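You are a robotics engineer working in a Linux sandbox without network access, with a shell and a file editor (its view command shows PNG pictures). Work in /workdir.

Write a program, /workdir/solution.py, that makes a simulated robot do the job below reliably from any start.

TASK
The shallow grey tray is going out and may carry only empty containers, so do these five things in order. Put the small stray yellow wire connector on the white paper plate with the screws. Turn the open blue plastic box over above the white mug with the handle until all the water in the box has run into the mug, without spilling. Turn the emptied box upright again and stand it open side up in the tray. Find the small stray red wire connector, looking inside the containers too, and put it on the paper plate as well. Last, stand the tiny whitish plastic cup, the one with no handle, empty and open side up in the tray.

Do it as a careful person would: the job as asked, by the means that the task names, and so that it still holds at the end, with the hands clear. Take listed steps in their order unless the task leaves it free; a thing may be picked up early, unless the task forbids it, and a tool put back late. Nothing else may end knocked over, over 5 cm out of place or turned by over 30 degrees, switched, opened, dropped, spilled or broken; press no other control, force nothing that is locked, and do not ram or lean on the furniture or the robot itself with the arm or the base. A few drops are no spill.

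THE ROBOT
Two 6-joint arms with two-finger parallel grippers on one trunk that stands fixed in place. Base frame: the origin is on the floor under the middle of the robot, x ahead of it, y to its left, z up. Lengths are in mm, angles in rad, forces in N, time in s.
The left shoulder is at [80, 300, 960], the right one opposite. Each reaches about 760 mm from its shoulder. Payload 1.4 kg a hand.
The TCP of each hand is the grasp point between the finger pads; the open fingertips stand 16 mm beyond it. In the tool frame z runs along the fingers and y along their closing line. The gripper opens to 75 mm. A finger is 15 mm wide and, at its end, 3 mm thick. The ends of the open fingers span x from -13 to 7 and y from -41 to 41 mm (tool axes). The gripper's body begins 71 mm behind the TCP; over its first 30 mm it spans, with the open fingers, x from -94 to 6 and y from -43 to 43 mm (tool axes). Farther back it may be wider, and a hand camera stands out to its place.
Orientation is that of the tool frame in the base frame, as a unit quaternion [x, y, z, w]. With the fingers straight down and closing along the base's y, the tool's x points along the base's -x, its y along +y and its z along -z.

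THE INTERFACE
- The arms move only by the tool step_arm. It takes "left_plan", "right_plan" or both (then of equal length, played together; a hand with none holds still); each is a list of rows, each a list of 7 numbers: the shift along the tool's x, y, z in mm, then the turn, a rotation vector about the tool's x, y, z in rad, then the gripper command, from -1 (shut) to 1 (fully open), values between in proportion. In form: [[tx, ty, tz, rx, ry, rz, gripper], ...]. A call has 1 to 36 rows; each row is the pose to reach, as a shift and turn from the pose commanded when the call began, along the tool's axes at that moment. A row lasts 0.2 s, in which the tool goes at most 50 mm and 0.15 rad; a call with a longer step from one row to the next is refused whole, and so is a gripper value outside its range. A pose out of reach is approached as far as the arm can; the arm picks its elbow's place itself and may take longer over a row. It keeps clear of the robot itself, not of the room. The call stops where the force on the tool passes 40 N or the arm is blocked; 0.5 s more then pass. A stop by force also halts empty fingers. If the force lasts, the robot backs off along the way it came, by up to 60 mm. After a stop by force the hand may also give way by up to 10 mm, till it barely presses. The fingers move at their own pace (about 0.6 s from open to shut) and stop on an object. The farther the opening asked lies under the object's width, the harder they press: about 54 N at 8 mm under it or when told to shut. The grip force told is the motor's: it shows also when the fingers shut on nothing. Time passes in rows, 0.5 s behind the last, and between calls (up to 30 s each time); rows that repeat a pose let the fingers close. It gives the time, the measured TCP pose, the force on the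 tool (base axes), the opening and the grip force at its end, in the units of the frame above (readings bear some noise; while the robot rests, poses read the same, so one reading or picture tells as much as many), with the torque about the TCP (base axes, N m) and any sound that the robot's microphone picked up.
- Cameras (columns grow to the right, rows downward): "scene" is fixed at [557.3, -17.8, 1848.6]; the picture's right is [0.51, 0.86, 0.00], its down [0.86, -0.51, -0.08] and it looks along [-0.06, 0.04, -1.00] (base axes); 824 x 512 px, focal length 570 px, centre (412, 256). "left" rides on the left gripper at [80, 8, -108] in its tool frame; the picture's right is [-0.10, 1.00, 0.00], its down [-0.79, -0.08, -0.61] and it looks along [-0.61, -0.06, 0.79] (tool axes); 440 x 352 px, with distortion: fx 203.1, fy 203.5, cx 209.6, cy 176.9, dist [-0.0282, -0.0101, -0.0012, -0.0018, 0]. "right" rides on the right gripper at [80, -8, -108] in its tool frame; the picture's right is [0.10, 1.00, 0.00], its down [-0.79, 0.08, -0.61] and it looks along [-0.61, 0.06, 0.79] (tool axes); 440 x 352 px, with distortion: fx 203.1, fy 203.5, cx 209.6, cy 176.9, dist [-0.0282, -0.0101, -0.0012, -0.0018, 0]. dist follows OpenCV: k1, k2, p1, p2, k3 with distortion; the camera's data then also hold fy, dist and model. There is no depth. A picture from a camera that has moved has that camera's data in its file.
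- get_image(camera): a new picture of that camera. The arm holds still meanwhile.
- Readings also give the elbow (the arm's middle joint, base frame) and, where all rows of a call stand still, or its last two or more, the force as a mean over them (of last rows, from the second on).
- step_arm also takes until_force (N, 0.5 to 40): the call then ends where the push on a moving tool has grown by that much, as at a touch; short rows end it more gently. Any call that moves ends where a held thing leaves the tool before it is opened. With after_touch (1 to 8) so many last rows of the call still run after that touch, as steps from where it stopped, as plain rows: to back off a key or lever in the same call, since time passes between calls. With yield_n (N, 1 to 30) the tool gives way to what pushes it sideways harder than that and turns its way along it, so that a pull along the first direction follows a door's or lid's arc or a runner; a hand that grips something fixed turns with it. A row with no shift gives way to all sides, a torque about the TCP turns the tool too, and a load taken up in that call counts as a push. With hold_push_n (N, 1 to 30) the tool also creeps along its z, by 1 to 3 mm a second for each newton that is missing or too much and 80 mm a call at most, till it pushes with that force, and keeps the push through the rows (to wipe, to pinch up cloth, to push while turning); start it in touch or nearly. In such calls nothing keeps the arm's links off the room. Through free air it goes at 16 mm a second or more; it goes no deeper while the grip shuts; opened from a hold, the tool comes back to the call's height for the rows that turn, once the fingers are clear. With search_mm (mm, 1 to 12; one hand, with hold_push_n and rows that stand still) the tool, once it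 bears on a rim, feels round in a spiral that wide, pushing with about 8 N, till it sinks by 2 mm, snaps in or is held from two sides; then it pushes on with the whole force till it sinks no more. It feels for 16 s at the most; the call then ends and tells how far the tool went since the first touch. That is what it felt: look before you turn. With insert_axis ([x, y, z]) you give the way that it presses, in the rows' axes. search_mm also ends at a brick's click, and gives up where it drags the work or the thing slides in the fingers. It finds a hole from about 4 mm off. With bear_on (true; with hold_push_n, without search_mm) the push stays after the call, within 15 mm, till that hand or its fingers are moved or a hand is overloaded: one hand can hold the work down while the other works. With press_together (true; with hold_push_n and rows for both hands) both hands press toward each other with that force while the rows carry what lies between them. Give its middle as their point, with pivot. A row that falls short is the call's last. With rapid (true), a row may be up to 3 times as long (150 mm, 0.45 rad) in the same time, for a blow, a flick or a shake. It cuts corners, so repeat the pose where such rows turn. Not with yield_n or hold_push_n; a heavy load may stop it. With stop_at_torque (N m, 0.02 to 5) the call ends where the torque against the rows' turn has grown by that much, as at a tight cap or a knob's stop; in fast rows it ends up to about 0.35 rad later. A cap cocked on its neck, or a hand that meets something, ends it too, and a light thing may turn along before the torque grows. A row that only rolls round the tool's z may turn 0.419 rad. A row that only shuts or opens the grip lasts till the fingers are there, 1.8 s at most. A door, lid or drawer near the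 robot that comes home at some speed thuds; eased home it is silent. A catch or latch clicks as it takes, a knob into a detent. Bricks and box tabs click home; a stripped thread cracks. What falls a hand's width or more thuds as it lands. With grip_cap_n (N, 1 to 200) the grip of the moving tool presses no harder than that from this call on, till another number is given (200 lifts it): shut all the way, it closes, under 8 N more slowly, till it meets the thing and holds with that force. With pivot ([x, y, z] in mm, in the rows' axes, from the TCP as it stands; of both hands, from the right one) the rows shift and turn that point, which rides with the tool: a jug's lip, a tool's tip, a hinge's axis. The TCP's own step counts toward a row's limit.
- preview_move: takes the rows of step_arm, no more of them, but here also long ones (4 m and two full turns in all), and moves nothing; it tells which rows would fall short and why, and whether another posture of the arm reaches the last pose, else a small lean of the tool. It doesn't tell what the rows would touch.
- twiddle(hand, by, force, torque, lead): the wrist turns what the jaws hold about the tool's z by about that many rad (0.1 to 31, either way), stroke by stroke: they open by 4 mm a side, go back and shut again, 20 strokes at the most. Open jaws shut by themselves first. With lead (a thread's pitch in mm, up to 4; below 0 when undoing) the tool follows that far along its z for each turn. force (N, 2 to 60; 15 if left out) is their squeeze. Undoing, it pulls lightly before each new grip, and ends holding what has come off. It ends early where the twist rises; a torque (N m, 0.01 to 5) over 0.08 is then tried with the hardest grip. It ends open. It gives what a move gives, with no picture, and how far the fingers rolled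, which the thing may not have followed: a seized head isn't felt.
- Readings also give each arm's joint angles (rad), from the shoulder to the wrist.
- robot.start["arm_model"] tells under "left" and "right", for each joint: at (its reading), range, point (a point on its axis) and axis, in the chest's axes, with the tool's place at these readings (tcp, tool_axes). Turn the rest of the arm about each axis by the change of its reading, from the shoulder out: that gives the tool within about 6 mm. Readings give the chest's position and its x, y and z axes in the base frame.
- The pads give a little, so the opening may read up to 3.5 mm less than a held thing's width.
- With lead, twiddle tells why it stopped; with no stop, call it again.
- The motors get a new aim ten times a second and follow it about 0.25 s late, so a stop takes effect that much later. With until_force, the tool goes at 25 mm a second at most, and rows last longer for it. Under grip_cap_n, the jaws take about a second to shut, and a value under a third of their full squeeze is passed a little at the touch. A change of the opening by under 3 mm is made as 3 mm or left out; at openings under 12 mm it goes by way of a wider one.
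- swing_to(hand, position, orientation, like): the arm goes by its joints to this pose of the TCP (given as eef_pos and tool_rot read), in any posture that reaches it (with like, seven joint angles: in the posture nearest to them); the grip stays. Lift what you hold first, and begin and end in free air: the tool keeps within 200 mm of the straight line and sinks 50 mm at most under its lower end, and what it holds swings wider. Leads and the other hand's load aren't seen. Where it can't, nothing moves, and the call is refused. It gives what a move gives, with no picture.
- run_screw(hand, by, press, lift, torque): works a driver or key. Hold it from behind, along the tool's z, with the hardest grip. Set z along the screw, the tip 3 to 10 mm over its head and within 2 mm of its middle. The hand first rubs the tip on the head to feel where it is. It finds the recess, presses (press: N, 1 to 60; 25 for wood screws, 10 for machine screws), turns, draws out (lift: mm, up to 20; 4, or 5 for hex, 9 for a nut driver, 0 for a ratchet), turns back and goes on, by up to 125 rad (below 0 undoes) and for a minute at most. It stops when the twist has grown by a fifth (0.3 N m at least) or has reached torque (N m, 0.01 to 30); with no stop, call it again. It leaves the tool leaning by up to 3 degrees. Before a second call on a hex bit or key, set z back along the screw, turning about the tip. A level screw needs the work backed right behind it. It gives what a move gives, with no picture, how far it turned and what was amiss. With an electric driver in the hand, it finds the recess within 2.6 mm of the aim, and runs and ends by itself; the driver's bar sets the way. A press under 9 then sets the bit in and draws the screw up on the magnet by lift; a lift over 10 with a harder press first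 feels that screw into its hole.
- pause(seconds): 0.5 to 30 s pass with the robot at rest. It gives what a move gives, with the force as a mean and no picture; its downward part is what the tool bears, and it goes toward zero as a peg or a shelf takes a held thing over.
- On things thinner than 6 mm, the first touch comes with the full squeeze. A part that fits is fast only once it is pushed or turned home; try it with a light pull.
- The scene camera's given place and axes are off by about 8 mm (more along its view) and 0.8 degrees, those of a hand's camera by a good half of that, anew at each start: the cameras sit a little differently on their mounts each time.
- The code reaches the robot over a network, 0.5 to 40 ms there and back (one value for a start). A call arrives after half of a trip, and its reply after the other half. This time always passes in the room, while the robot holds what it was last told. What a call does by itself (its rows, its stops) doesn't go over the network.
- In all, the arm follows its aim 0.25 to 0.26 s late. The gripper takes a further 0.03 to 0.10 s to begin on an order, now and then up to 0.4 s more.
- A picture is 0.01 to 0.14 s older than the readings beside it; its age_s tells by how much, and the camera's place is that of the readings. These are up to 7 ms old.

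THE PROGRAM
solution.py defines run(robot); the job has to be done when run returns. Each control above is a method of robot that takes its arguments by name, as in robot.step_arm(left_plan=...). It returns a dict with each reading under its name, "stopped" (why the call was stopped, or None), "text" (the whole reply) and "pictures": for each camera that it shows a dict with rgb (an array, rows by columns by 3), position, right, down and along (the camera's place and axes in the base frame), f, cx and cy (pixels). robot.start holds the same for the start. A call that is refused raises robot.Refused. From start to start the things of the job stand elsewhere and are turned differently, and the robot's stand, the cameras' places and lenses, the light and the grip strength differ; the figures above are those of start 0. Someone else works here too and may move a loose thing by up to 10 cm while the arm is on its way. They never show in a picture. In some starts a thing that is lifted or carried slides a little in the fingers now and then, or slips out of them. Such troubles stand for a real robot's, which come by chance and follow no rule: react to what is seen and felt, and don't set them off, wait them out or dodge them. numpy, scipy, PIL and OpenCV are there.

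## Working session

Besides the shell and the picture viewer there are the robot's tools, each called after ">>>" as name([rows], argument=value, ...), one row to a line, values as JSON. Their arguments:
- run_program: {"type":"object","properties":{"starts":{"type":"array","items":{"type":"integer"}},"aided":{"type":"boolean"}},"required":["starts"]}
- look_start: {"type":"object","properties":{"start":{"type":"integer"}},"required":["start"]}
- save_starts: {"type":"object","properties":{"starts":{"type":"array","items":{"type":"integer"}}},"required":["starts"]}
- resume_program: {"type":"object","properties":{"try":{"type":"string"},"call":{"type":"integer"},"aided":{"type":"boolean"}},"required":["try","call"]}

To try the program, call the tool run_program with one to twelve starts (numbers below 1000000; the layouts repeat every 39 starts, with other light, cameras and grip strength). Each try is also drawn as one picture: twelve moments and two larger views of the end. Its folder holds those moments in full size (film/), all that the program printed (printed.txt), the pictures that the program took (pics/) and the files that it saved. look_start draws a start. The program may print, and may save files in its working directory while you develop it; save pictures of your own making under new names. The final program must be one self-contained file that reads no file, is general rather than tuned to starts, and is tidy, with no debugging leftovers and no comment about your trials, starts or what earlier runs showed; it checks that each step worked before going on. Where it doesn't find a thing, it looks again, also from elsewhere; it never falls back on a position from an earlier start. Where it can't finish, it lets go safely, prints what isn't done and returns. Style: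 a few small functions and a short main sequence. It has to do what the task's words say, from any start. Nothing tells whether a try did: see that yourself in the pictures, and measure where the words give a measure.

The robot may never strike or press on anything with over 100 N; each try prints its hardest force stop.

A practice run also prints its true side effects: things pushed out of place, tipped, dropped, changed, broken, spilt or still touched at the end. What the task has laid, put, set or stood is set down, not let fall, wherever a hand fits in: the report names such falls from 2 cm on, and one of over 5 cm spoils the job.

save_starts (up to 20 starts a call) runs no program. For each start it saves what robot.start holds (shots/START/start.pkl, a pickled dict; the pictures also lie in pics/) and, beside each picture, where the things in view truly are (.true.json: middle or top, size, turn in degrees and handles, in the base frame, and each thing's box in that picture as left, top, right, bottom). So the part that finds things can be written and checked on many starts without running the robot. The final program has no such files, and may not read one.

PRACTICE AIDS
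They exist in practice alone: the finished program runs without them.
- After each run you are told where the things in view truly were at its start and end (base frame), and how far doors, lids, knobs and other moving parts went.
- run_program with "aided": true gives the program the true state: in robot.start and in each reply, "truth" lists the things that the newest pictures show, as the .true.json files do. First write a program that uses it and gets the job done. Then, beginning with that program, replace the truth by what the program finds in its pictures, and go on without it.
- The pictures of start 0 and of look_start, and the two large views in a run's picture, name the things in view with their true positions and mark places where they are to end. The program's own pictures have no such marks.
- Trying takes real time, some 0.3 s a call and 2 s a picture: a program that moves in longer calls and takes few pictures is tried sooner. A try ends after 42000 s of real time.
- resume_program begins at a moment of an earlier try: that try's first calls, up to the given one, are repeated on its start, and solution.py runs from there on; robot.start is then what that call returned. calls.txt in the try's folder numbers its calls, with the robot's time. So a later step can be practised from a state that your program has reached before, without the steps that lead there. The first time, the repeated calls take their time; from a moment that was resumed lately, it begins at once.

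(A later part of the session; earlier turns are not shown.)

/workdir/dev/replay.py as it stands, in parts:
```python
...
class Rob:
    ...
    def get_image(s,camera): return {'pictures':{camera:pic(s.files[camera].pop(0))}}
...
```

```bash
cd /workdir; sed -n 700,1420p solution.py
```

```text
    points += [[x, 0, -132] for x in (20, 45)] + list(block((70, -20, -140), (106, 20, -104)))
    return np.array(points, float)


def find_mount(views, width):
    """Where a camera truly sits on its hand, from pictures of the fingers that are posed in the tool frame."""
    mount = views[0].pose
    for scales in ((3, 2, 1.2), (1.2, 0.6, 0.3)):
        for view in views:
            view.pose = mount
        cues = [EdgeCue(view, *finger_edges(width), np.zeros(3)) for view in views]
        mount = inv(nudged(np.eye(4), align(cues, [4, 4, 4, 0.008, 0.008, 0.008], scales))) @ mount
    return mount


# ---------------------------------------------------------------- the arm's joints

JOINTS = [0, 1, 3, 4, 5, 6]         # the readings hold a dummy at index 2
LEAST_BEND = 0.62                   # the hand's true place is unsteady when the elbow is any straighter
RESERVE = np.array([0.04, 0.04, 0.04, 0.03, 0.15, 0.04])    # of each joint's range, kept free at both ends


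class Linkage:
    """Forward and inverse kinematics of one arm, from the model that the robot gives."""

    def __init__(self, start, side):
        model = start['arm_model'][side]
        chest = frame(start['chest position'], np.array(start['chest axes']).T)
        self.zero, (low, high) = np.array(model['at'])[JOINTS], np.array(model['range'])[JOINTS].T
        self.low, self.high = low + RESERVE, high - RESERVE
        self.low[2] = LEAST_BEND
        self.points = apply(chest, np.array(model['point'])[JOINTS])
        self.axes = unit(np.array(model['axis'])[JOINTS] @ chest[:3, :3].T)
        self.tool = chest @ frame(model['tcp'], spin(rotvec(np.array(model['tool_axes']).T)))
        self.sign = np.sign(self.axes[0, 2])
        square = np.array([0, 0, np.pi / 2, 0, np.pi / 2, 0])       # upper arm upright, all the rest level
        tool, (base, shoulder, elbow, wrist, swivel, _) = self.forward(square, joints=True)
        self.base, self.offset = np.r_[base[:2], shoulder[2]], shoulder[0] - base[0]
        self.upper, self.fore, self.neck = elbow[2] - shoulder[2], norm((wrist - elbow)[[0, 2]]), swivel[0] - wrist[0]
        self.crook = np.arcsin((wrist[2] - elbow[2]) / self.fore)    # the elbow's angle when the arm is straight
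        self.swivel = apply(inv(tool), np.array([[swivel[0], wrist[1], wrist[2]]]))[0]

    def forward(self, q, joints=False):
        moved, places = np.eye(4), []
        for i, (point, axis) in enumerate(zip(self.points, self.axes)):
            places.append(apply(moved, point[None])[..., 0, :])
            turn = spin(np.multiply.outer(q[..., i] - self.zero[i], axis))
            moved = moved @ frame(point - turn @ point, turn)
        return (moved @ self.tool, places) if joints else moved @ self.tool

    def inverse(self, tool):
        """Joint angles for tool poses, elbow up. Out of reach, the elbow's angle is beyond its limit."""
        x, z = tool[..., :3, 0], tool[..., :3, 2]
        wrist = tool[..., :3, 3] + tool[..., :3, :3] @ self.swivel - self.base
        turn = np.arctan2(wrist[..., 1], wrist[..., 0])
        c, s = np.cos(turn), np.sin(turn)
        pitch = (np.arctan2(-z[..., 2], z[..., 0] * c + z[..., 1] * s) + 1.9) % (2 * np.pi) - 1.9
        yaw = np.arcsin(np.clip(z[..., 0] * s - z[..., 1] * c, -1, 1))
        out = np.hypot(wrist[..., 0], wrist[..., 1]) - self.offset - self.neck * np.cos(pitch)
        high = wrist[..., 2] + self.neck * np.sin(pitch)
        cos_bend = (out ** 2 + high ** 2 - self.upper ** 2 - self.fore ** 2) / (2 * self.upper * self.fore)
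        bend = np.arccos(np.clip(cos_bend, -1, 1))
        lift = np.arctan2(out, high) - np.arctan2(self.fore * np.sin(bend), self.upper + self.fore * np.cos(bend))
        elbow = bend + self.crook - np.maximum(cos_bend - 1, 0)
        under = np.stack([-np.sin(pitch) * c, -np.sin(pitch) * s, -np.cos(pitch)], -1)
        roll = np.arctan2(np.sum(np.cross(under, x) * z, -1), np.sum(under * x, -1))
        return np.stack([self.sign * turn, lift, elbow, pitch - lift - bend - self.crook + np.pi / 2,
                         np.pi / 2 + self.sign * yaw, self.sign * roll], -1)

    def slack(self, q):
        """How far (rad) the nearest joint is from its limit. For the elbow, 0.1 stands for 20 mm of spare reach."""
        under, bend = q - self.low, q[..., 2] - self.crook
        under[..., 2] = (bend * np.abs(bend) - (LEAST_BEND - self.crook) ** 2) / 3
        return np.minimum(under, self.high - q).min(-1)

    def bounded(self, q):
        """The joint angles within their limits. An elbow that is too straight bends so that the hand draws back in line."""
        more = np.clip(LEAST_BEND - q[..., 2:3], 0, LEAST_BEND - self.crook)
        return np.clip(q - more * [0, 0.5, 0, 0.5, 0, 0], self.low, self.high)


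class Drift:
    """Learns from the hand's pictures where the hand truly is at given joint readings.

    The model has an offset and a gain for each joint, a fixed change of pose, and a rest that is smooth in the joints.
    """
    MIDDLE = np.array([0, 0.4, 1.5, 0.8, 1.57, 0])
    PRIOR = np.r_[[0.03] * 6, [0.015] * 6, 9, 9, 4, [0.02] * 3]
    REST = np.array([1.5, 1.5, 1.5, 0.005, 0.005, 0.005])

    def __init__(self, link):
        self.link, self.terms = link, np.zeros(18)
        self.q, self.seen, self.weights = np.zeros((0, 6)), np.zeros((0, 4, 4)), np.zeros((0, 6))

    def likeness(self, q):
        return np.exp(-0.5 * np.sum((q[..., None, :] - self.q) ** 2, -1) / 0.35 ** 2)

    def trend(self, q, terms):
        return nudged(self.link.forward(q + terms[:6] + terms[6:12] * (q - self.MIDDLE)), terms[12:])

    def pose(self, q):
        return nudged(self.trend(q, self.terms), self.likeness(q) @ self.weights)

    def joints(self, pose, exact=True):
        """The joint readings at which the hand truly has these poses."""
        def undo(rest):
            q = self.link.inverse(nudged(pose, -self.terms[12:] - rest))
            return (q - self.terms[:6] + self.terms[6:12] * self.MIDDLE) / (1 + self.terms[6:12])
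        q = undo(0)
        return undo(self.likeness(q) @ self.weights) if exact else q

    def learn(self, q, pose):
        self.q, self.seen = np.r_[self.q, [q]], np.r_[self.seen, [pose]]
        covariance = self.likeness(self.q) + 0.2 * np.eye(len(self.q))
        whiten = inv(np.linalg.cholesky(covariance))

        def misfit(scaled):
            return np.r_[(whiten @ gap(self.trend(self.q, scaled * self.PRIOR), self.seen) / self.REST).ravel(), scaled]

        self.terms = least_squares(misfit, self.terms / self.PRIOR, max_nfev=6).x * self.PRIOR
        self.weights = np.linalg.solve(covariance, gap(self.trend(self.q, self.terms), self.seen))


# ---------------------------------------------------------------- moving and looking

LAG = np.radians([0.15, 0.62, 0.25, 0.25, 0.23, 0.25])      # how far friction keeps each joint behind its aim
DOUBT = {'box': 0.006, 'cup': 0.015}                        # the loss of match that each mm of a slide has to make up for
SEARCHES = (4, 7.5, 14, 22)                                 # the doubts (mm) of ever wider searches for the hand
PARKED = np.array([-1.05, 0.25, 1.3, 1.15, 1.57, 0])


def from_trunk(points):
    """The distance of points from the robot's own trunk and shoulders."""
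    x, y, z = np.moveaxis(points, -1, 0)
    return np.minimum(np.maximum(x - 168, z - 865), np.hypot(x - 60, np.abs(y) - 300) - 70)


def clearance(points, things):
    """The least distance of clouds of points (..., n, 3) from the things, the bench and the robot's trunk."""
    least = np.minimum(points[..., 2] - BENCH, from_trunk(points))
    for name, pose in things.items():
        least = np.minimum(least, SHAPES[name].distance((points - pose[:3, 3]) @ pose[:3, :3]))
    return least.min(-1)


def tilt(pose):
    return np.arccos(np.clip(pose[..., 2, 2], -1, 1))


class Arm:
    """One arm. Poses are true poses of its tool.

    `load` names what it holds with `grip`. `seat` is that thing's planned pose in the tool, `held` its measured one,
    and `source` its pose on the bench when it was taken.
    """

    def __init__(self, robot, side):
        self.robot, self.side = robot, side
        self.link = Linkage(robot.start, side)
        self.drift = Drift(self.link)
        self.lead, self.opening, self.mount = np.zeros(6), OPEN, None
        self.load = self.grip = self.seat = self.held = self.source = None
        self.note(robot.start)

    def note(self, reply):
        self.read = frame(reply[self.side + '_eef_pos'], Rotation.from_quat(reply[self.side + '_tool_rot']).as_matrix())
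        self.q, self.width = self.link.inverse(self.read), reply[self.side + '_grip_width']

    @property
    def pose(self):
        return self.drift.pose(self.q)

    def slack(self, poses):
        """How far the joints are from their limits at these poses; negative where one cannot be reached."""
        return self.link.slack(self.drift.joints(poses, exact=False))

    def solve(self, poses, point=(0, 0, 0)):
        """Joint readings for poses. Where a joint is at its limit the tool turns amiss, but this point of it keeps its place."""
        q, (low, high) = self.link.bounded(self.drift.joints(poses)), (self.link.low, self.link.high)
        for _ in range(4):
            trials = self.drift.pose(q[..., None, :] + 1e-4 * np.eye(7, 6))
            miss = gap(trials @ frame(point), poses[..., None, :, :] @ frame(point)) * [1, 1, 1, 50, 50, 50]
            slopes = (miss[..., 6:, :] - miss[..., :6, :]) * 1e4 * ((low < q) & (q < high))[..., None]
            step = np.linalg.solve(slopes @ np.swapaxes(slopes, -1, -2) + 300 * np.eye(6), slopes @ miss[..., 6, :, None])
            q = np.clip(q + np.clip(step[..., 0], -0.1, 0.1), low, high)
        return q

    def cloud(self):
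        """Points of the hand and its load, in the tool frame."""
        points = hand_points(self.width)
        return np.r_[points, apply(self.held, SHAPES[self.load].skin(32, 5))] if self.load else points

    def headroom(self):
        return apply(self.pose, self.cloud())[:, 2].min() - BENCH

    def mask(self, view):
        """Marks the pixels that this arm covers in a picture from above."""
        view.cover(apply(self.pose, self.cloud()), 5)
        joints, girth = self.link.forward(self.q, joints=True)[1], 42 * np.r_[np.eye(3), -np.eye(3)]
        for start, end in zip(joints[1:], joints[2:]):
            view.cover(np.r_[start + girth, end + girth], 3)

    def play(self, joints, **options):
        """Runs through joint readings, one to a row, leading each joint by its friction."""
        for first in range(0, len(joints), 36):
            origin, last, rows = inv(self.link.forward(self.q + self.lead)), self.q, []
            for q in joints[first:first + 36]:
                self.lead, last = np.clip(self.lead + 6 * (q - last), -LAG, LAG), q
                step = origin @ self.link.forward(q + self.lead)
                rows.append([*step[:3, 3], *rotvec(step[:3, :3]), 2 * self.opening / OPEN - 1])
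            reply = self.robot.step_arm(**{self.side + '_plan': np.array(rows).tolist()}, **options)
            self.note(reply)
            if self.load and self.width < self.grip.widths[0]:
                lost, self.load = self.load, None
                raise Failed(f'the {lost} slipped out of the fingers')
            short = gap(self.read, self.link.forward(last))
            if reply['stopped'] or norm(short[:3]) > 30 or norm(short[3:]) > 0.17:
                raise Failed(f"the {self.side} arm did not arrive ({reply['stopped'] or 'it fell short'})")

    def sweep(self, joints, pace=1.0):
        """Follows a line of joint readings, easing in and out."""
        joints = np.r_[[self.q], joints]
        poses = self.link.forward(joints)
        steps = gap(poses[:-1], poses[1:])
        run = np.r_[0, np.cumsum(np.maximum(norm(steps[:, :3]) / 36, norm(steps[:, 3:]) / 0.11) / pace + 1e-6)]
        count = int(run[-1]) + 4
        speed = np.minimum(np.minimum(np.arange(count) + 0.5, count - 0.5 - np.arange(count)), 3)
        at = np.r_[np.cumsum(speed) / speed.sum(), 1] * run[-1]
        self.play(np.array([np.interp(at, run, column) for column in joints.T]).T)

    def slide(self, goal, corrections=3):
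        """Goes straight to a pose and corrects what friction leaves, but does not push on against an obstacle."""
        self.sweep(self.solve(between(self.pose, goal, np.linspace(0.1, 1, 10))), 0.4)
        spare = 24
        for _ in range(corrections):
            miss = norm(gap(self.pose, goal)[:3])
            if 1.5 < miss < spare:
                self.play(self.solve(np.array([goal] * 2)))
            spare -= miss

    def way(self, last, rise):
        """Joint readings from here to last, with the shoulder raised by an angle on the way and the load kept upright."""
        share = np.linspace(0, 1, 41)[:, None]
        along, hump = ramp(share, 0.6 * rise, 1 - 0.6 * rise), rise * ramp(np.abs(share - 0.5), 0.5, 0.25)
        joints = self.q + along * (last - self.q)
        if self.load:
            poses = self.drift.pose(joints)
            up = (poses @ self.held)[:, :3, 2]
            joints = self.solve(nudged(poses, np.c_[0 * up, np.cross(up, up[0] + along * (up[-1] - up[0]))]))
        return self.link.bounded(joints + hump * [0, -1, 0, 1, 0, 0])

    def route(self, goal, things):
        """The lowest way to goal that is clear, and over which the box cannot spill."""
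        last, cloud, best = self.solve(goal), self.cloud(), (np.inf, None)
        for rise in (0, 0.08, 0.16, 0.25, 0.35):
            joints = self.way(last, rise)
            poses = self.drift.pose(joints)
            tilts = tilt(poses @ self.held) if self.load == 'box' else np.zeros(1)
            if np.abs(np.diff(joints, axis=0)).max() > 0.3 or tilts.max() > max(tilts[0], tilts[-1]) + 0.2:
                continue
            room, from_ends = clearance(apply(poses, cloud), things), norm(poses[:, None, :3, 3] - poses[[0, -1], :3, 3])
            wanted = np.minimum(room[[0, -1]] + 0.2 * from_ends, 35).min(1)
            lack = np.max((wanted - room) / np.maximum(wanted, 8))
            if lack < 0.15:
                return joints
            best = min(best, (lack, joints), key=lambda entry: entry[0])
        if best[0] > 0.5:
            raise Failed(f'there is no clear way for the {self.side} hand')
        return best[1]

    def go(self, goal, things):
        self.sweep(self.route(goal, things), 0.45 if self.load == 'box' else 0.8 if self.load else 1)

    def rise(self, height):
        self.slide(shifted(self.pose, height * UP), corrections=0)

    def fingers(self, opening, force=200):
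        self.opening = opening
        self.play(np.array([self.q] * 3), grip_cap_n=force)

    def picture(self):
        """A picture from this hand's camera, posed in the tool frame."""
        view = View(self.robot.get_image(camera=self.side)['pictures'][self.side])
        view.pose = inv(self.read) @ view.pose if self.mount is None else self.mount
< truncated lines 285-408 >
...wding(clearance(apply(shifted(tools[fit], 12 * UP), points[tips]), without(things, name, 'cup')), 1, 12)
    cost[fit] += crowding(clearance(apply(shifted(tools[fit], HOVER * UP), points), things), 7, 20)
    read = arm.link.forward(arm.drift.joints(tools[fit], exact=False))  # the robot's own guard goes by readings and an open hand
    cost[fit] += crowding(from_trunk(apply(read, hand_points(OPEN))).min(-1), 2, 12)
    return cost


def holds(arm, name, grip, things):
    """Tool poses, in the thing's own frame, by which this arm can take it, after their costs; the best come first."""
    point, turn, lean, roll = combinations(range(len(grip.points)), grip.turns, grip.leans, grip.rolls)
    turned = about('z', np.radians(turn)) @ DOWN @ about('x', np.radians(roll)) @ about('y', np.radians(lean))
    tools = frame(np.array(grip.points)[point], turned) @ frame(-np.array(grip.pad))
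    cost = ((lean - grip.ideal) / 35) ** 2 + (roll / 15) ** 2 + 0.35 * (point > 0) + 0.2 * RNG.random(len(point))
    cost += reach_cost(arm, name, things[name] @ tools, grip.opening, things)
    return [(cost[i], tools[i]) for i in np.argsort(cost) if np.isfinite(cost[i])]


def spots(name, bench):
    """Where a thing may stand on the plate or in the tray, with the cost of each place."""
    things = without(bench.things, name)
    base = things[GOALS[name]]
    x, y, turn = combinations(np.arange(-70, 71, 10), np.arange(-70, 71, 10), np.radians(ALL_ROUND))
    poses = base @ frame(np.c_[x, y, np.full(len(x), SHAPES[GOALS[name]].floor)], about('z', turn))
    if name in CONNECTORS:
        screws = apply(base, bench.screws)
        cost = crowding(norm(poses[:, None, :2, 3] - screws[:, :2]).min(1, initial=99), 10, 24)
        cost += crowding(78 - np.hypot(x, y), 8, 20)
        for other in set(CONNECTORS) & set(things):
            cost += crowding(norm(poses[:, :2, 3] - things[other][:2, 3]), 25, 45)
    else:
        ring = apply(poses, SHAPES[name].ring(SHAPES[name].height, count=32)[0])
        cost = crowding(-SHAPES['tray'].beside(apply(inv(base), ring)).max(1), 8, 18)
        ring[..., 2] = BENCH + 50
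        cost += crowding(clearance(ring, without(things, 'tray')), 8, 25)
        if name == 'box':
            end = apply(base, np.array([[55 * -np.sign(base[1, 0]), 0, 50]]))       # the end that stays free for the cup
            cost += crowding(SHAPES['box'].beside(apply(inv(poses), end))[:, 0], 25, 85)
    return poses[np.isfinite(cost)], cost[np.isfinite(cost)]


def handier_spots(arm, bench):
    """Free places on the bench top, near the box, where it would point more toward this arm; with their costs."""
    box, others = bench.things['box'], without(bench.things, 'box')
    share, aside, turn = combinations(np.arange(0, 0.6, 0.08), range(-45, 46, 15), np.radians(ALL_ROUND))
    inward = gap(box, others['tray'])[:3] * [1, 1, 0]
    places = box[:3, 3] + np.outer(share, inward) + np.outer(aside, unit(np.cross(UP, inward)))
    poses, out = frame(places, about('z', turn)), (places - arm.link.base)[:, :2]
    cost = np.maximum(norm(out) - 440, 0) / 40 + 3 * np.sum(unit(out) * poses[:, :2, 1], 1) ** 2 + (aside / 45) ** 2 + 2 * share
    cost += crowding(clearance(apply(poses, SHAPES['box'].ring(38)[0]), others), 15, 38)
    foot = bench.ground.project(apply(poses, SHAPES['box'].ring(0)[0]))
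    fit = np.isfinite(cost) & (sample(bench.top.astype(np.float32), foot).mean(1) > 0.85)
    return poses[fit], cost[fit]


def best_spot(arm, name, grip, hold, places, things):
    """The cheapest of the places for a thing in this hold: its cost and its pose."""
    poses, cost = places
    if grip in (LYING, LENGTHWISE):
        poses = poses @ LAID @ inv(hold)
    order = np.argsort(cost + strain(arm.slack(poses @ hold)) + strain(arm.slack(shifted(poses @ hold, HOVER * UP))))[:80]
    cost = cost[order] + reach_cost(arm, name, poses[order] @ hold, grip.opening, without(things, name))
    return (cost.min(), poses[order[cost.argmin()]]) if len(order) else (np.inf, None)


def spout(way):
    """The corner of the box's rim that is lowest when it tilts this way."""
    return np.stack([46 * np.sign(np.cos(way)), 27 * np.sign(np.sin(way)), 70 + 0 * way], -1)


def pour_path(mug, pour, share):
    """Poses of the box at shares of a pour, with its spout over the mug.

    A pour is: the way of the tilt in the box's own frame, its first and last heading, and the last tilt.
    """
    way, first, last, angle = pour.T
    course, angle = first + np.multiply.outer(share, last - first), np.multiply.outer(share, angle)
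    turn = about('z', course) @ about('y', angle) @ about('z', -way)
    height = np.interp(np.degrees(angle), (0, 30, 40, 50, 60, 80, 100), (90, 78, 59, 45, 37, 25, 20))
    lip = mug[:3, 3] - 10 * about('z', course)[..., 0] + np.multiply.outer(SHAPES['mug'].height + height, UP)
    return frame(lip - np.einsum('...ij,...j', turn, spout(way)), turn)


def best_pour(arm, hold, things, reserve):
    """The cheapest way to empty the box in this hold with this reserve (rad) in the joints: its cost and the pour."""
    ways = np.radians([quarter + side * off for quarter in (0, 180) for side in (-1, 1) for off in (25, 40, 55, 70)])
    way, last, angle = combinations(ways, np.radians(np.arange(0, 360, 10)), np.radians([105, 115, 125]))
    cost = ((np.abs(np.sin(way)) - 0.6) / 0.3) ** 2 + ((np.radians(125) - angle) / 0.2) ** 2
    fit = np.argsort(cost + strain(arm.slack(pour_path(things['mug'], np.c_[way, last, last, angle], 1) @ hold), reserve))[:80]
    pick, swing = combinations(fit, np.radians([0, -20, 20, -45, 45]))
    pours = np.c_[way[pick], last[pick] + swing, last[pick], angle[pick]]
    boxes = pour_path(things['mug'], pours, np.linspace(0, 1, 11))
    cost = cost[pick] + swing ** 2 + strain(arm.slack(boxes @ hold).min(0), reserve)
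    fit, others = np.argsort(cost)[:30], without(things, 'box')
    cost = cost[fit] + crowding(clearance(apply(boxes[:, fit] @ hold, hand_points(57)), others).min(0), 10, 30)
    cost += crowding(clearance(apply(boxes[:, fit], SHAPES['box'].skin()), without(others, 'mug')).min(0), 5, 18)
    return cost.min(), pours[fit[cost.argmin()]]


Plan = namedtuple('Plan', 'cost arm grip hold')


def best_plan(arm, name, grip, places, things, pouring=False):
    """The hold that best serves the whole of a thing's trip to one of the places."""
    best = Plan(np.inf, arm, grip, None)
    for cost, hold in holds(arm, name, grip, things):
        if cost < best.cost and pouring:
            cost += best_pour(arm, hold, things, 0.04)[0]
        if cost < best.cost:
            cost += best_spot(arm, name, grip, hold, places, things)[0]
        if cost < best.cost:
            best = Plan(cost, arm, grip, hold)
    return best


# ---------------------------------------------------------------- the steps

def pick(plan, name, bench):
    """Takes a thing by the planned hold and lifts it."""
    arm, grip, hold = plan[1:]
    if hold is None:
        raise Failed(f'there is no way to take the {name}')
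    arm.grip, arm.opening = grip, grip.opening
    arm.go(shifted(bench.things[name] @ hold, HOVER * UP), bench.things)
    bench.watch(arm)
    for height in (min(SHAPES[name].height - hold[2, 3] + 22, 45), 0):
        bench.check(arm.look(bench), name)
        arm.slide(shifted(bench.things[name] @ hold, height * UP))
    if norm(gap(arm.pose, bench.things[name] @ hold)[:3]) > 7:
        raise Failed(f'the hand did not get down to the {name}')
    arm.fingers(0, grip.force)
    if not grip.widths[0] < arm.width < grip.widths[1]:
        raise Failed(f'the fingers missed the {name}')
    arm.load, arm.source, arm.seat = name, bench.things.pop(name), inv(hold)
    arm.held = arm.seated(inv(arm.pose) @ arm.source)
    bench.view.cover(apply(arm.source, SHAPES[name].skin()), 2)
    arm.rise(HOVER)
    arm.look(bench)


def set_down(arm, spot, bench, base=None):
    """Carries the load to a spot, on the container named base if any, and lets it go there."""
    name = arm.load
    arm.go(shifted(spot @ inv(arm.held), HOVER * UP), bench.things)
    still = bench.watch(arm)
    for height, corrections in ((14, 1), (1, 0)):
        view = arm.look(bench)
        if base:
            on_base = inv(bench.things[base]) @ spot
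            bench.check(view, base, confirmed=base in still or not corrections)
            spot = bench.things[base] @ on_base
        arm.slide(shifted(spot @ inv(arm.held), height * UP), corrections)
    bench.things[name], arm.load = spot, None
    arm.fingers(arm.grip.opening)
    arm.rise(HOVER)


def put(arm, places, bench, base=None):
    cost, spot = best_spot(arm, arm.load, arm.grip, inv(arm.held), places, bench.things)
    if not np.isfinite(cost):
        raise Failed(f'there is no free place for the {arm.load}')
    set_down(arm, spot, bench, base)


def pour(arm, bench):
    """Turns the box over above the mug, lets it drain, and turns it upright again."""
    cost, how = best_pour(arm, inv(arm.held), bench.things, 0)
    if not np.isfinite(cost):
        raise Failed('there is no way to turn the box over above the mug')
    lip = spout(how[0])

    def boxes(start, end):
        return pour_path(bench.things['mug'], how, np.linspace(start, end, 19))

    def joints(start, end):
        return arm.solve(boxes(start, end) @ inv(arm.held), (arm.held @ frame(lip))[:3, 3])

    arm.go(boxes(0, 0)[0] @ inv(arm.held), bench.things)
    bench.watch(arm)
    try:
        for share in np.arange(6) / 6:
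            view = arm.look(bench)
            if share < 0.3:                                         # no water runs yet
                bench.check(view, 'mug')
                miss = gap(arm.drift.pose(joints(share, 1)) @ arm.held @ frame(lip), boxes(share, 1) @ frame(lip))
                if norm(miss[:, :3]).max() > 4 or norm(miss[:, 3:]).max() > 0.12:
                    raise Failed('the rest of the pour is out of reach')
            arm.sweep(joints(share, share + 1 / 6), 0.25)
        arm.play(np.array([arm.q] * 20))
        if tilt(arm.pose @ arm.held) < np.radians(97):
            raise Failed('the box did not turn over far enough')
        bench.pours += 1
    finally:
        if arm.load:
            arm.sweep(joints(tilt(arm.pose @ arm.held) / how[3], 0), 0.7)
    arm.look(bench)


def withdraw(arm, bench):
    """Clears the view from above: an empty hand parks, a loaded one draws back and up."""
    if not arm.load and not arm.opening:
        arm.fingers(arm.grip.opening)
    if arm.headroom() < 45:
        arm.rise(HOVER - arm.headroom())
    if arm.load:
        out = (arm.pose[:3, 3] - arm.link.base) * [1, 1, 0]
        arm.go(shifted(arm.pose, unit(out) * max(340 - norm(out), -200) + (140 - arm.headroom()) * UP), bench.things)
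    elif np.abs(arm.q - PARKED).max() > 0.1:
        arm.go(arm.drift.pose(PARKED), bench.things)


def scout(arms, name, bench):
    """Looks with the hands' cameras, from several places, for a thing that does not show from above."""
    for arm in arms:
        for swing in (0, 0.35, 0.7):
            found = bench.find(arm.look_out(swing, bench), name)
            if found:
                break
        withdraw(arm, bench)
        if found:
            return
    raise Failed(f'the {name} is nowhere to be seen')


def wet(bench):
    """Whether the box has to be poured out: it has not been yet, or water still shows in it after one pour."""
    return bench.pours == 0 or (bench.pours == 1 and 'box' in set(bench.things) - bench.unseen and bench.box_blueness() < 0.3)


def unfinished(bench):
    """The things that the last survey did not show where they belong, in the order of the job."""
    return [name for name, goal in GOALS.items()
            if not {name, goal} <= set(bench.things) - bench.unseen or goal not in holders(bench.things[name], bench.things)
            or bench.due[name] > 0 or (name == 'box' and wet(bench))]


def choose(arms, name, bench, pouring):
    """The plan for a thing's trip. The arm that is nearer to it all takes it, unless the other does much better."""
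    stops = np.array([bench.things[name][:3, 3], bench.things[GOALS[name]][:3, 3]])
    arms = sorted(arms, key=lambda arm: norm(stops - arm.link.base).sum())
    places = spots(name, bench)
    lying = [LYING] if 'cup' in holders(bench.things[name], bench.things) else [LYING, LENGTHWISE]
    for grip in lying if name in bench.lying else GRIPS[name]:
        near, far = (best_plan(arm, name, grip, places, bench.things, pouring) for arm in arms)
        plan = far if far.cost + 3 < near.cost else near
        if plan.cost < 9:
            break
    return plan


def move(arms, name, bench):
    """Brings a thing to where it belongs; the box is poured out on its way."""
    pouring = name == 'box' and wet(bench)
    arm = next((arm for arm in arms if arm.load), None)
    bench.due[name] -= 1
    for needed in {name, GOALS[name], 'mug' if pouring else name} & bench.unseen:
        if arm:
            raise Failed(f'the {needed} is out of sight')
        scout(arms, needed, bench)
    if arm is None:
        plan = choose(arms, name, bench, pouring)
        if pouring and plan.cost > 9 + 20 * bench.turns:
            return turn_box(plan.arm, bench)
        pick(plan, name, bench)
        arm = plan.arm
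    if pouring:
        pour(arm, bench)
    put(arm, spots(name, bench), bench, GOALS[name])
    bench.due[name] = 0


def turn_box(arm, bench):
    """Sets the box, which cannot be taken for pouring as it stands, where it can."""
    places = handier_spots(arm, bench)
    plans = [best_plan(arm, 'box', grip, places, bench.things) for grip in (ACROSS, END_WALL)]
    pick(min(plans, key=lambda plan: plan.cost), 'box', bench)
    put(arm, places, bench)
    bench.turns += 1


def put_back(arms, bench):
    """Returns what the hands hold to where it stood, and parks them."""
    for arm in arms:
        withdraw(arm, bench)
        if arm.load:
            set_down(arm, arm.source, bench)
            withdraw(arm, bench)


def run(robot):
    try:
        bench, arms = prepare(robot)
    except (Failed, robot.Refused) as trouble:
        print(f'Nothing is done: {trouble}.')
        return
    todo, setbacks = list(GOALS), 0
    for attempts_left in range(20, -1, -1):
        try:
            if setbacks > 2 or not attempts_left:
                put_back(arms, bench)
            for arm in arms:
                withdraw(arm, bench)
            bench.survey(arms)
            todo = [arm.load for arm in arms if arm.load] + unfinished(bench)
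            if todo and attempts_left:
                move(arms, todo[0], bench)
            setbacks = 0
        except (Failed, robot.Refused) as trouble:
            print(f'Setback: {trouble}.')
            setbacks += 1
        if not todo:
            print('The job is done.')
            return
    print('Not done: ' + '; '.join(f'the {name} to the {GOALS[name]}' for name in todo) + '.')
```

```bash
cd /workdir; ls dev src; cat dev/build.py; cat runs/032_start7039/pics/085_left.json
```

```text
dev:
__pycache__
ana.py
build.py
cc.py
ce.py
cf.py
cf2.py
cf3.py
common.py
crop.py
cv.py
dry.py
dry2.py
ed.py
errm.py
exp.py
fing.py
fl.py
gfit.py
gt.py
gt2.py
gv.py
harness.py
he.py
he2.py
hooks.py
kin.py
lag.py
lv.py
mkb.py
mkset.py
pe.py
plan_t.py
probe.py
pv.py
rc.py
rc2.py
rc3.py
rc4.py
rc5.py
replay.py
rp.py
scene_poses.pkl
sheet.py
show.py
snug.py
sol.py
sr.py
study.py
study2.py
t.py
trk.py
truth.py
wr.py
wv.py
zoom_setbacks.py

src:
10_base.py
20_vision.py
25_track.py
27_find.py
30_hand.py
35_kin.py
38_drift.py
40_arm.py
50_plan.py
60_steps.py
import glob,sys
def source(upto='99'):
    return ''.join(open(f).read() for f in sorted(glob.glob('/workdir/src/[0-9]*.py')) if f.split('/')[-1][:2]<=upto)
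if __name__=='__main__':
    open('/workdir/dev/sol.py','w').write(source())
    if len(sys.argv)>1: open('/workdir/solution.py','w').write(source())
{"position": [466.5, 59.0, 1005.3], "right": [-0.489, 0.7279, -0.4806], "down": [0.5591, 0.6846, 0.4679], "along": [0.6696, -0.0399, -0.7417], "f": 203.1, "cx": 209.6, "cy": 176.9, "fy": 203.5, "dist": [-0.0282, -0.0101, -0.0012, -0.0018, 0], "model": "radial", "age_s": 0.041}
```

```bash
cd /workdir; cmp solution.py out/solution_v6.py && cat > solution.py <<'EOF'
def run(robot):
    s = robot.start
    print({k: v for k, v in s.items() if k.startswith('left') or k in ('time', 'stopped', 'sound')})
    print(s.get('text', '')[:900])
    for cam in ('left', 'scene'):
        r = robot.get_image(camera=cam)
        for t in r.get('truth', []):
            if any(w in str(t)[:60] for w in ('mug', 'outlet')):
                print(cam, t)
EOF
cat solution.py | head -3
```

```text
def run(robot):
    s = robot.start
    print({k: v for k, v in s.items() if k.startswith('left') or k in ('time', 'stopped', 'sound')})
```

>>> resume_program(try="032_start7039", call=72, aided=true)

```text
start 7039: the program ran to its end; ended at 131 s after 2 calls; force stops 0; side effects: ebox1 tipped; ebox1 is still touched; picture: runs/033_start7039/film.png
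truly, at the start (base frame, mm): wire connector middle [424.0, -28.0, 764.0], turned 135.0 degrees; paper plate middle [610.0, -192.0, 757.0], turned 135.0 degrees; single outlet box middle [515.0, 206.0, 782.0], turned -41.0 degrees; mug middle [584.0, 71.0, 795.0], turned -83.0 degrees; fixings tray middle [424.0, -28.0, 767.0], turned 135.0 degrees; wire connector middle [299.0, -232.0, 764.0], turned 135.0 degrees; small cup middle [299.0, -232.0, 763.0], turned 135.0 degrees; drink can middle [393.0, -235.0, 808.0], turned 150.0 degrees; cleated plank top middle [451.0, -289.0, 719.0], turned 135.0 degrees; work glove middle [155.0, -270.0, 754.0]; wooden stake middle [499.0, -431.0, 755.0], turned 141.0 degrees; wooden stake middle [405.0, -514.0, 755.0], turned 138.0 degrees; wood screw middle [559.0, -215.0, 756.0], turned 135.0 degrees; layout sheet middle [660.0, 325.0, 748.0], its own corners [[831.0, 365.0, 748.0], [664.0, 501.0, 745.0], [488.0, 284.0, 748.0], [656.0, 148.0, 744.0]], 100% lying open; wood screw middle [579.0, -187.0, 756.0], turned 125.0 degrees; wood screw middle [603.0, -234.0, 756.0], turned 150.0 degrees
truly, at the end (base frame, mm): wire connector middle [617.0, -147.0, 765.0], turned -180.0 degrees; paper plate middle [610.0, -192.0, 757.0], turned 135.0 degrees; single outlet box middle [557.0, 57.0, 926.0], turned -18.0 degrees; mug middle [584.0, 71.0, 795.0], turned -83.0 degrees; fixings tray middle [424.0, -28.0, 767.0], turned 135.0 degrees; wire connector middle [299.0, -232.0, 764.0], turned 135.0 degrees; small cup middle [299.0, -232.0, 763.0], turned 135.0 degrees; wood screw middle [616.0, -171.0, 756.0], turned 155.0 degrees; wood screw middle [579.0, -187.0, 756.0], turned 125.0 degrees; wood screw middle [659.0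, -185.0, 756.0], turned 145.0 degrees; layout sheet middle [660.0, 325.0, 748.0], its own corners [[831.0, 365.0, 748.0], [664.0, 501.0, 745.0], [488.0, 284.0, 747.0], [656.0, 148.0, 744.0]], 100% lying open; wood screw middle [624.0, -206.0, 756.0], turned 140.0 degrees; wood screw middle [559.0, -215.0, 756.0], turned 135.0 degrees; wooden stake middle [405.0, -514.0, 755.0], turned 138.0 degrees; wood screw middle [603.0, -234.0, 756.0], turned 150.0 degrees; drink can middle [393.0, -235.0, 808.0], turned 150.0 degrees
{'stopped': None, 'time': 130.9, 'left_eef_pos': [585.4, 74.2, 924.3], 'left_tool_rot': [-0.407, 0.757, -0.47, -0.2], 'left_ft_force': [-5.7, -0.5, -0.3], 'left_torque': [0.1, -0.01, 0.01], 'left_grip_width': 56.3, 'left_gripper_force': 48.9, 'left_joint angles': [0.113, 1.176, 0.0, 0.709, 0.895, 0.536, 1.307], 'left_elbow': [321.9, 270.0, 1062.1], "left joints allow a turn about the tool's z of": [0.524, -0.698]}
time: 130.9
left_eef_pos: [585.4, 74.2, 924.3]
left_tool_rot: [-0.407, 0.757, -0.47, -0.2]
left_ft_force: [-5.7, -0.5, -0.3]
left_torque: [0.1, -0.01, 0.01]
left_grip_width: 56.3
left_gripper_force: 48.9
left_joint angles: [0.113, 1.176, 0.0, 0.709, 0.895, 0.536, 1.307]
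left_elbow: [321.9, 270.0, 1062.1]
right_eef_pos: [252.2, -638.3, 1044.7]
right_tool_rot: [0.493, 0.842, -0.106, 0.192]
right_ft_force: [0.0, -1.8, 0.3]
right_torque: [-0.04, 0.01, -0.05]
right_grip_width: 24.6
right_gripper_force: 0.1
right_joint angles: [-1.059, 0.236, 0.0, 1.318, 1.143, 1.56, 0.003]
right_elbow: [99.9, -371.0, 1217.0]
left joints allow a turn about the tool's z of: [0.524, -0.698]
chest position: [0.1, 0.1, 959.8]
chest axes: [[1.0, 0.0, 0.0], [0.0, 1.0, 0.0], [0.0, 0.0, 1.0]]
left {'name': 'single outlet box', 'centre': [557.0, 57.0, 926.0], 'size': [57.0, 95.0, 70.0], 'yaw': -18.0, 'tilt': 96, 'foot_top_z': [868.0, 984.0]}
left {'name': 'mug', 'centre': [584.0, 71.0, 795.0], 'size': [116.0, 78.0, 95.0], 'yaw': -83.0, 'tilt': 0, 'foot_top_z': [747.0, 842.0], 'handles': [[590.0, 18.0, 803.0]]}
scene {'name': 'single outlet box', 'centre': [557.0, 57.0, 926.0], 'size': [57.0, 95.0, 70.0], 'yaw': -18.0, 'tilt': 96, 'foot_top_z': [868.0, 984.0]}
scene {'name': 'mug', 'centre': [584.0, 71.0, 795.0], 'size': [116.0, 78.0, 95.0], 'yaw': -83.0, 'tilt': 0, 'foot_top_z': [747.0, 842.0], 'handles': [[590.0, 18.0, 803.0]]}
```

>>> resume_program(try="032_start7039", call=74, aided=true)

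```text
start 7039: the program ran to its end; ended at 136 s after 2 calls; force stops 0; side effects: ebox1 tipped; ebox1 is still touched; picture: runs/034_start7039/film.png
truly, at the start (base frame, mm): wire connector middle [424.0, -28.0, 764.0], turned 135.0 degrees; paper plate middle [610.0, -192.0, 757.0], turned 135.0 degrees; single outlet box middle [515.0, 206.0, 782.0], turned -41.0 degrees; mug middle [584.0, 71.0, 795.0], turned -83.0 degrees; fixings tray middle [424.0, -28.0, 767.0], turned 135.0 degrees; wire connector middle [299.0, -232.0, 764.0], turned 135.0 degrees; small cup middle [299.0, -232.0, 763.0], turned 135.0 degrees; drink can middle [393.0, -235.0, 808.0], turned 150.0 degrees; cleated plank top middle [451.0, -289.0, 719.0], turned 135.0 degrees; work glove middle [155.0, -270.0, 754.0]; wooden stake middle [499.0, -431.0, 755.0], turned 141.0 degrees; wooden stake middle [405.0, -514.0, 755.0], turned 138.0 degrees; wood screw middle [559.0, -215.0, 756.0], turned 135.0 degrees; layout sheet middle [660.0, 325.0, 748.0], its own corners [[831.0, 365.0, 748.0], [664.0, 501.0, 745.0], [488.0, 284.0, 748.0], [656.0, 148.0, 744.0]], 100% lying open; wood screw middle [579.0, -187.0, 756.0], turned 125.0 degrees; wood screw middle [603.0, -234.0, 756.0], turned 150.0 degrees
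truly, at the end (base frame, mm): wire connector middle [617.0, -147.0, 765.0], turned -180.0 degrees; paper plate middle [610.0, -192.0, 757.0], turned 135.0 degrees; single outlet box middle [570.0, 74.0, 934.0], turned 1.0 degrees; mug middle [584.0, 71.0, 795.0], turned -83.0 degrees; fixings tray middle [424.0, -28.0, 767.0], turned 135.0 degrees; wire connector middle [299.0, -232.0, 764.0], turned 135.0 degrees; small cup middle [299.0, -232.0, 763.0], turned 135.0 degrees; layout sheet middle [660.0, 325.0, 748.0], its own corners [[831.0, 365.0, 748.0], [664.0, 501.0, 745.0], [488.0, 284.0, 747.0], [656.0, 148.0, 744.0]], 100% lying open; wood screw middle [616.0, -171.0, 756.0], turned 155.0 degrees; wood screw middle [579.0, -187.0, 756.0], turned 125.0 degrees; wood screw middle [659.0, -185.0, 756.0], turned 145.0 degrees; wooden stake middle [405.0, -514.0, 755.0], turned 138.0 degrees; wood screw middle [624.0, -206.0, 756.0], turned 140.0 degrees; wood screw middle [559.0, -215.0, 756.0], turned 135.0 degrees; wood screw middle [603.0, -234.0, 756.0], turned 150.0 degrees; drink can middle [393.0, -235.0, 808.0], turned 150.0 degrees
{'stopped': None, 'time': 135.6, 'left_eef_pos': [599.1, 91.5, 921.5], 'left_tool_rot': [-0.432, 0.639, -0.571, -0.283], 'left_ft_force': [0.8, 0.0, 0.8], 'left_torque': [0.08, 0.02, 0.05], 'left_grip_width': 56.3, 'left_gripper_force': 48.9, 'left_joint angles': [0.068, 1.121, 0.0, 1.134, 0.08, 0.278, 1.881], 'left_elbow': [316.9, 282.0, 1075.1], "left joints allow a turn about the tool's z of": [4.014, -0.175]}
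time: 135.6
left_eef_pos: [599.1, 91.5, 921.5]
left_tool_rot: [-0.432, 0.639, -0.571, -0.283]
left_ft_force: [0.8, 0.0, 0.8]
left_torque: [0.08, 0.02, 0.05]
left_grip_width: 56.3
left_gripper_force: 48.9
left_joint angles: [0.068, 1.121, 0.0, 1.134, 0.08, 0.278, 1.881]
left_elbow: [316.9, 282.0, 1075.1]
right_eef_pos: [252.1, -638.3, 1044.8]
right_tool_rot: [0.493, 0.842, -0.106, 0.192]
right_ft_force: [-0.1, -1.7, 0.3]
right_torque: [-0.04, 0.01, -0.05]
right_grip_width: 24.6
right_gripper_force: 0.1
right_joint angles: [-1.059, 0.236, 0.0, 1.318, 1.143, 1.56, 0.003]
right_elbow: [99.9, -371.0, 1217.0]
left joints allow a turn about the tool's z of: [4.014, -0.175]
chest position: [0.1, 0.1, 959.8]
chest axes: [[1.0, 0.0, 0.0], [0.0, 1.0, 0.0], [0.0, 0.0, 1.0]]
left {'name': 'single outlet box', 'centre': [570.0, 74.0, 934.0], 'size': [57.0, 95.0, 70.0], 'yaw': 1.0, 'tilt': 116, 'foot_top_z': [869.0, 998.0]}
left {'name': 'mug', 'centre': [584.0, 71.0, 795.0], 'size': [116.0, 78.0, 95.0], 'yaw': -83.0, 'tilt': 0, 'foot_top_z': [747.0, 842.0], 'handles': [[590.0, 18.0, 803.0]]}
scene {'name': 'single outlet box', 'centre': [570.0, 74.0, 934.0], 'size': [57.0, 95.0, 70.0], 'yaw': 1.0, 'tilt': 116, 'foot_top_z': [869.0, 998.0]}
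scene {'name': 'mug', 'centre': [584.0, 71.0, 795.0], 'size': [116.0, 78.0, 95.0], 'yaw': -83.0, 'tilt': 0, 'foot_top_z': [747.0, 842.0], 'handles': [[590.0, 18.0, 803.0]]}
```

>>> resume_program(try="032_start7039", call=76, aided=true)

```text
start 7039: the program ran to its end; ended at 147 s after 2 calls; force stops 0; side effects: ebox1 is still touched; picture: runs/035_start7039/film.png
truly, at the start (base frame, mm): wire connector middle [424.0, -28.0, 764.0], turned 135.0 degrees; paper plate middle [610.0, -192.0, 757.0], turned 135.0 degrees; single outlet box middle [515.0, 206.0, 782.0], turned -41.0 degrees; mug middle [584.0, 71.0, 795.0], turned -83.0 degrees; fixings tray middle [424.0, -28.0, 767.0], turned 135.0 degrees; wire connector middle [299.0, -232.0, 764.0], turned 135.0 degrees; small cup middle [299.0, -232.0, 763.0], turned 135.0 degrees; drink can middle [393.0, -235.0, 808.0], turned 150.0 degrees; cleated plank top middle [451.0, -289.0, 719.0], turned 135.0 degrees; work glove middle [155.0, -270.0, 754.0]; wooden stake middle [499.0, -431.0, 755.0], turned 141.0 degrees; wooden stake middle [405.0, -514.0, 755.0], turned 138.0 degrees; wood screw middle [559.0, -215.0, 756.0], turned 135.0 degrees; layout sheet middle [660.0, 325.0, 748.0], its own corners [[831.0, 365.0, 748.0], [664.0, 501.0, 745.0], [488.0, 284.0, 748.0], [656.0, 148.0, 744.0]], 100% lying open; wood screw middle [579.0, -187.0, 756.0], turned 125.0 degrees; wood screw middle [603.0, -234.0, 756.0], turned 150.0 degrees
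truly, at the end (base frame, mm): wire connector middle [617.0, -147.0, 765.0], turned -180.0 degrees; paper plate middle [610.0, -192.0, 757.0], turned 135.0 degrees; single outlet box middle [527.0, 49.0, 877.0], turned -80.0 degrees; mug middle [599.0, 85.0, 796.0], turned -93.0 degrees; fixings tray middle [424.0, -28.0, 767.0], turned 135.0 degrees; wire connector middle [299.0, -232.0, 764.0], turned 135.0 degrees; small cup middle [299.0, -232.0, 763.0], turned 135.0 degrees; wood screw middle [616.0, -171.0, 756.0], turned 155.0 degrees; wood screw middle [579.0, -187.0, 756.0], turned 125.0 degrees; wood screw middle [559.0, -215.0, 756.0], turned 135.0 degrees; wood screw middle [659.0, -185.0, 756.0], turned 145.0 degrees; wood screw middle [624.0, -206.0, 756.0], turned 140.0 degrees; drink can middle [393.0, -235.0, 808.0], turned 150.0 degrees; wood screw middle [603.0, -234.0, 756.0], turned 150.0 degrees; layout sheet middle [660.0, 325.0, 748.0], its own corners [[831.0, 365.0, 748.0], [664.0, 501.0, 745.0], [488.0, 284.0, 747.0], [656.0, 148.0, 744.0]], 100% lying open; wooden stake middle [405.0, -514.0, 755.0], turned 138.0 degrees
{'stopped': None, 'time': 147.1, 'left_eef_pos': [533.4, 61.1, 881.5], 'left_tool_rot': [-0.081, 0.945, 0.059, 0.312], 'left_ft_force': [4.2, -3.4, -0.6], 'left_torque': [-0.07, 0.12, 0.04], 'left_grip_width': 56.3, 'left_gripper_force': 48.9, 'left_joint angles': [0.565, 0.778, 0.0, 1.196, 0.7, 2.037, 0.625], 'left_elbow': [233.9, 190.0, 1148.1], "left joints allow a turn about the tool's z of": [2.793, -1.396]}
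time: 147.1
left_eef_pos: [533.4, 61.1, 881.5]
left_tool_rot: [-0.081, 0.945, 0.059, 0.312]
left_ft_force: [4.2, -3.4, -0.6]
left_torque: [-0.07, 0.12, 0.04]
left_grip_width: 56.3
left_gripper_force: 48.9
left_joint angles: [0.565, 0.778, 0.0, 1.196, 0.7, 2.037, 0.625]
left_elbow: [233.9, 190.0, 1148.1]
right_eef_pos: [252.0, -638.2, 1045.0]
right_tool_rot: [0.493, 0.842, -0.106, 0.192]
right_ft_force: [-0.2, -1.6, 0.3]
right_torque: [-0.04, 0.01, -0.05]
right_grip_width: 24.6
right_gripper_force: 0.1
right_joint angles: [-1.059, 0.236, 0.0, 1.318, 1.143, 1.56, 0.003]
right_elbow: [99.9, -371.0, 1217.0]
left joints allow a turn about the tool's z of: [2.793, -1.396]
chest position: [0.1, 0.1, 959.8]
chest axes: [[1.0, 0.0, 0.0], [0.0, 1.0, 0.0], [0.0, 0.0, 1.0]]
left {'name': 'single outlet box', 'centre': [527.0, 49.0, 877.0], 'size': [57.0, 95.0, 70.0], 'yaw': -80.0, 'tilt': 4, 'foot_top_z': [839.0, 916.0]}
left {'name': 'mug', 'centre': [599.0, 85.0, 796.0], 'size': [116.0, 78.0, 95.0], 'yaw': -93.0, 'tilt': 3, 'foot_top_z': [747.0, 846.0], 'handles': [[597.0, 31.0, 805.0]]}
scene {'name': 'single outlet box', 'centre': [527.0, 49.0, 877.0], 'size': [57.0, 95.0, 70.0], 'yaw': -80.0, 'tilt': 4, 'foot_top_z': [839.0, 916.0]}
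scene {'name': 'mug', 'centre': [599.0, 85.0, 796.0], 'size': [116.0, 78.0, 95.0], 'yaw': -93.0, 'tilt': 3, 'foot_top_z': [747.0, 846.0], 'handles': [[597.0, 31.0, 805.0]]}
```

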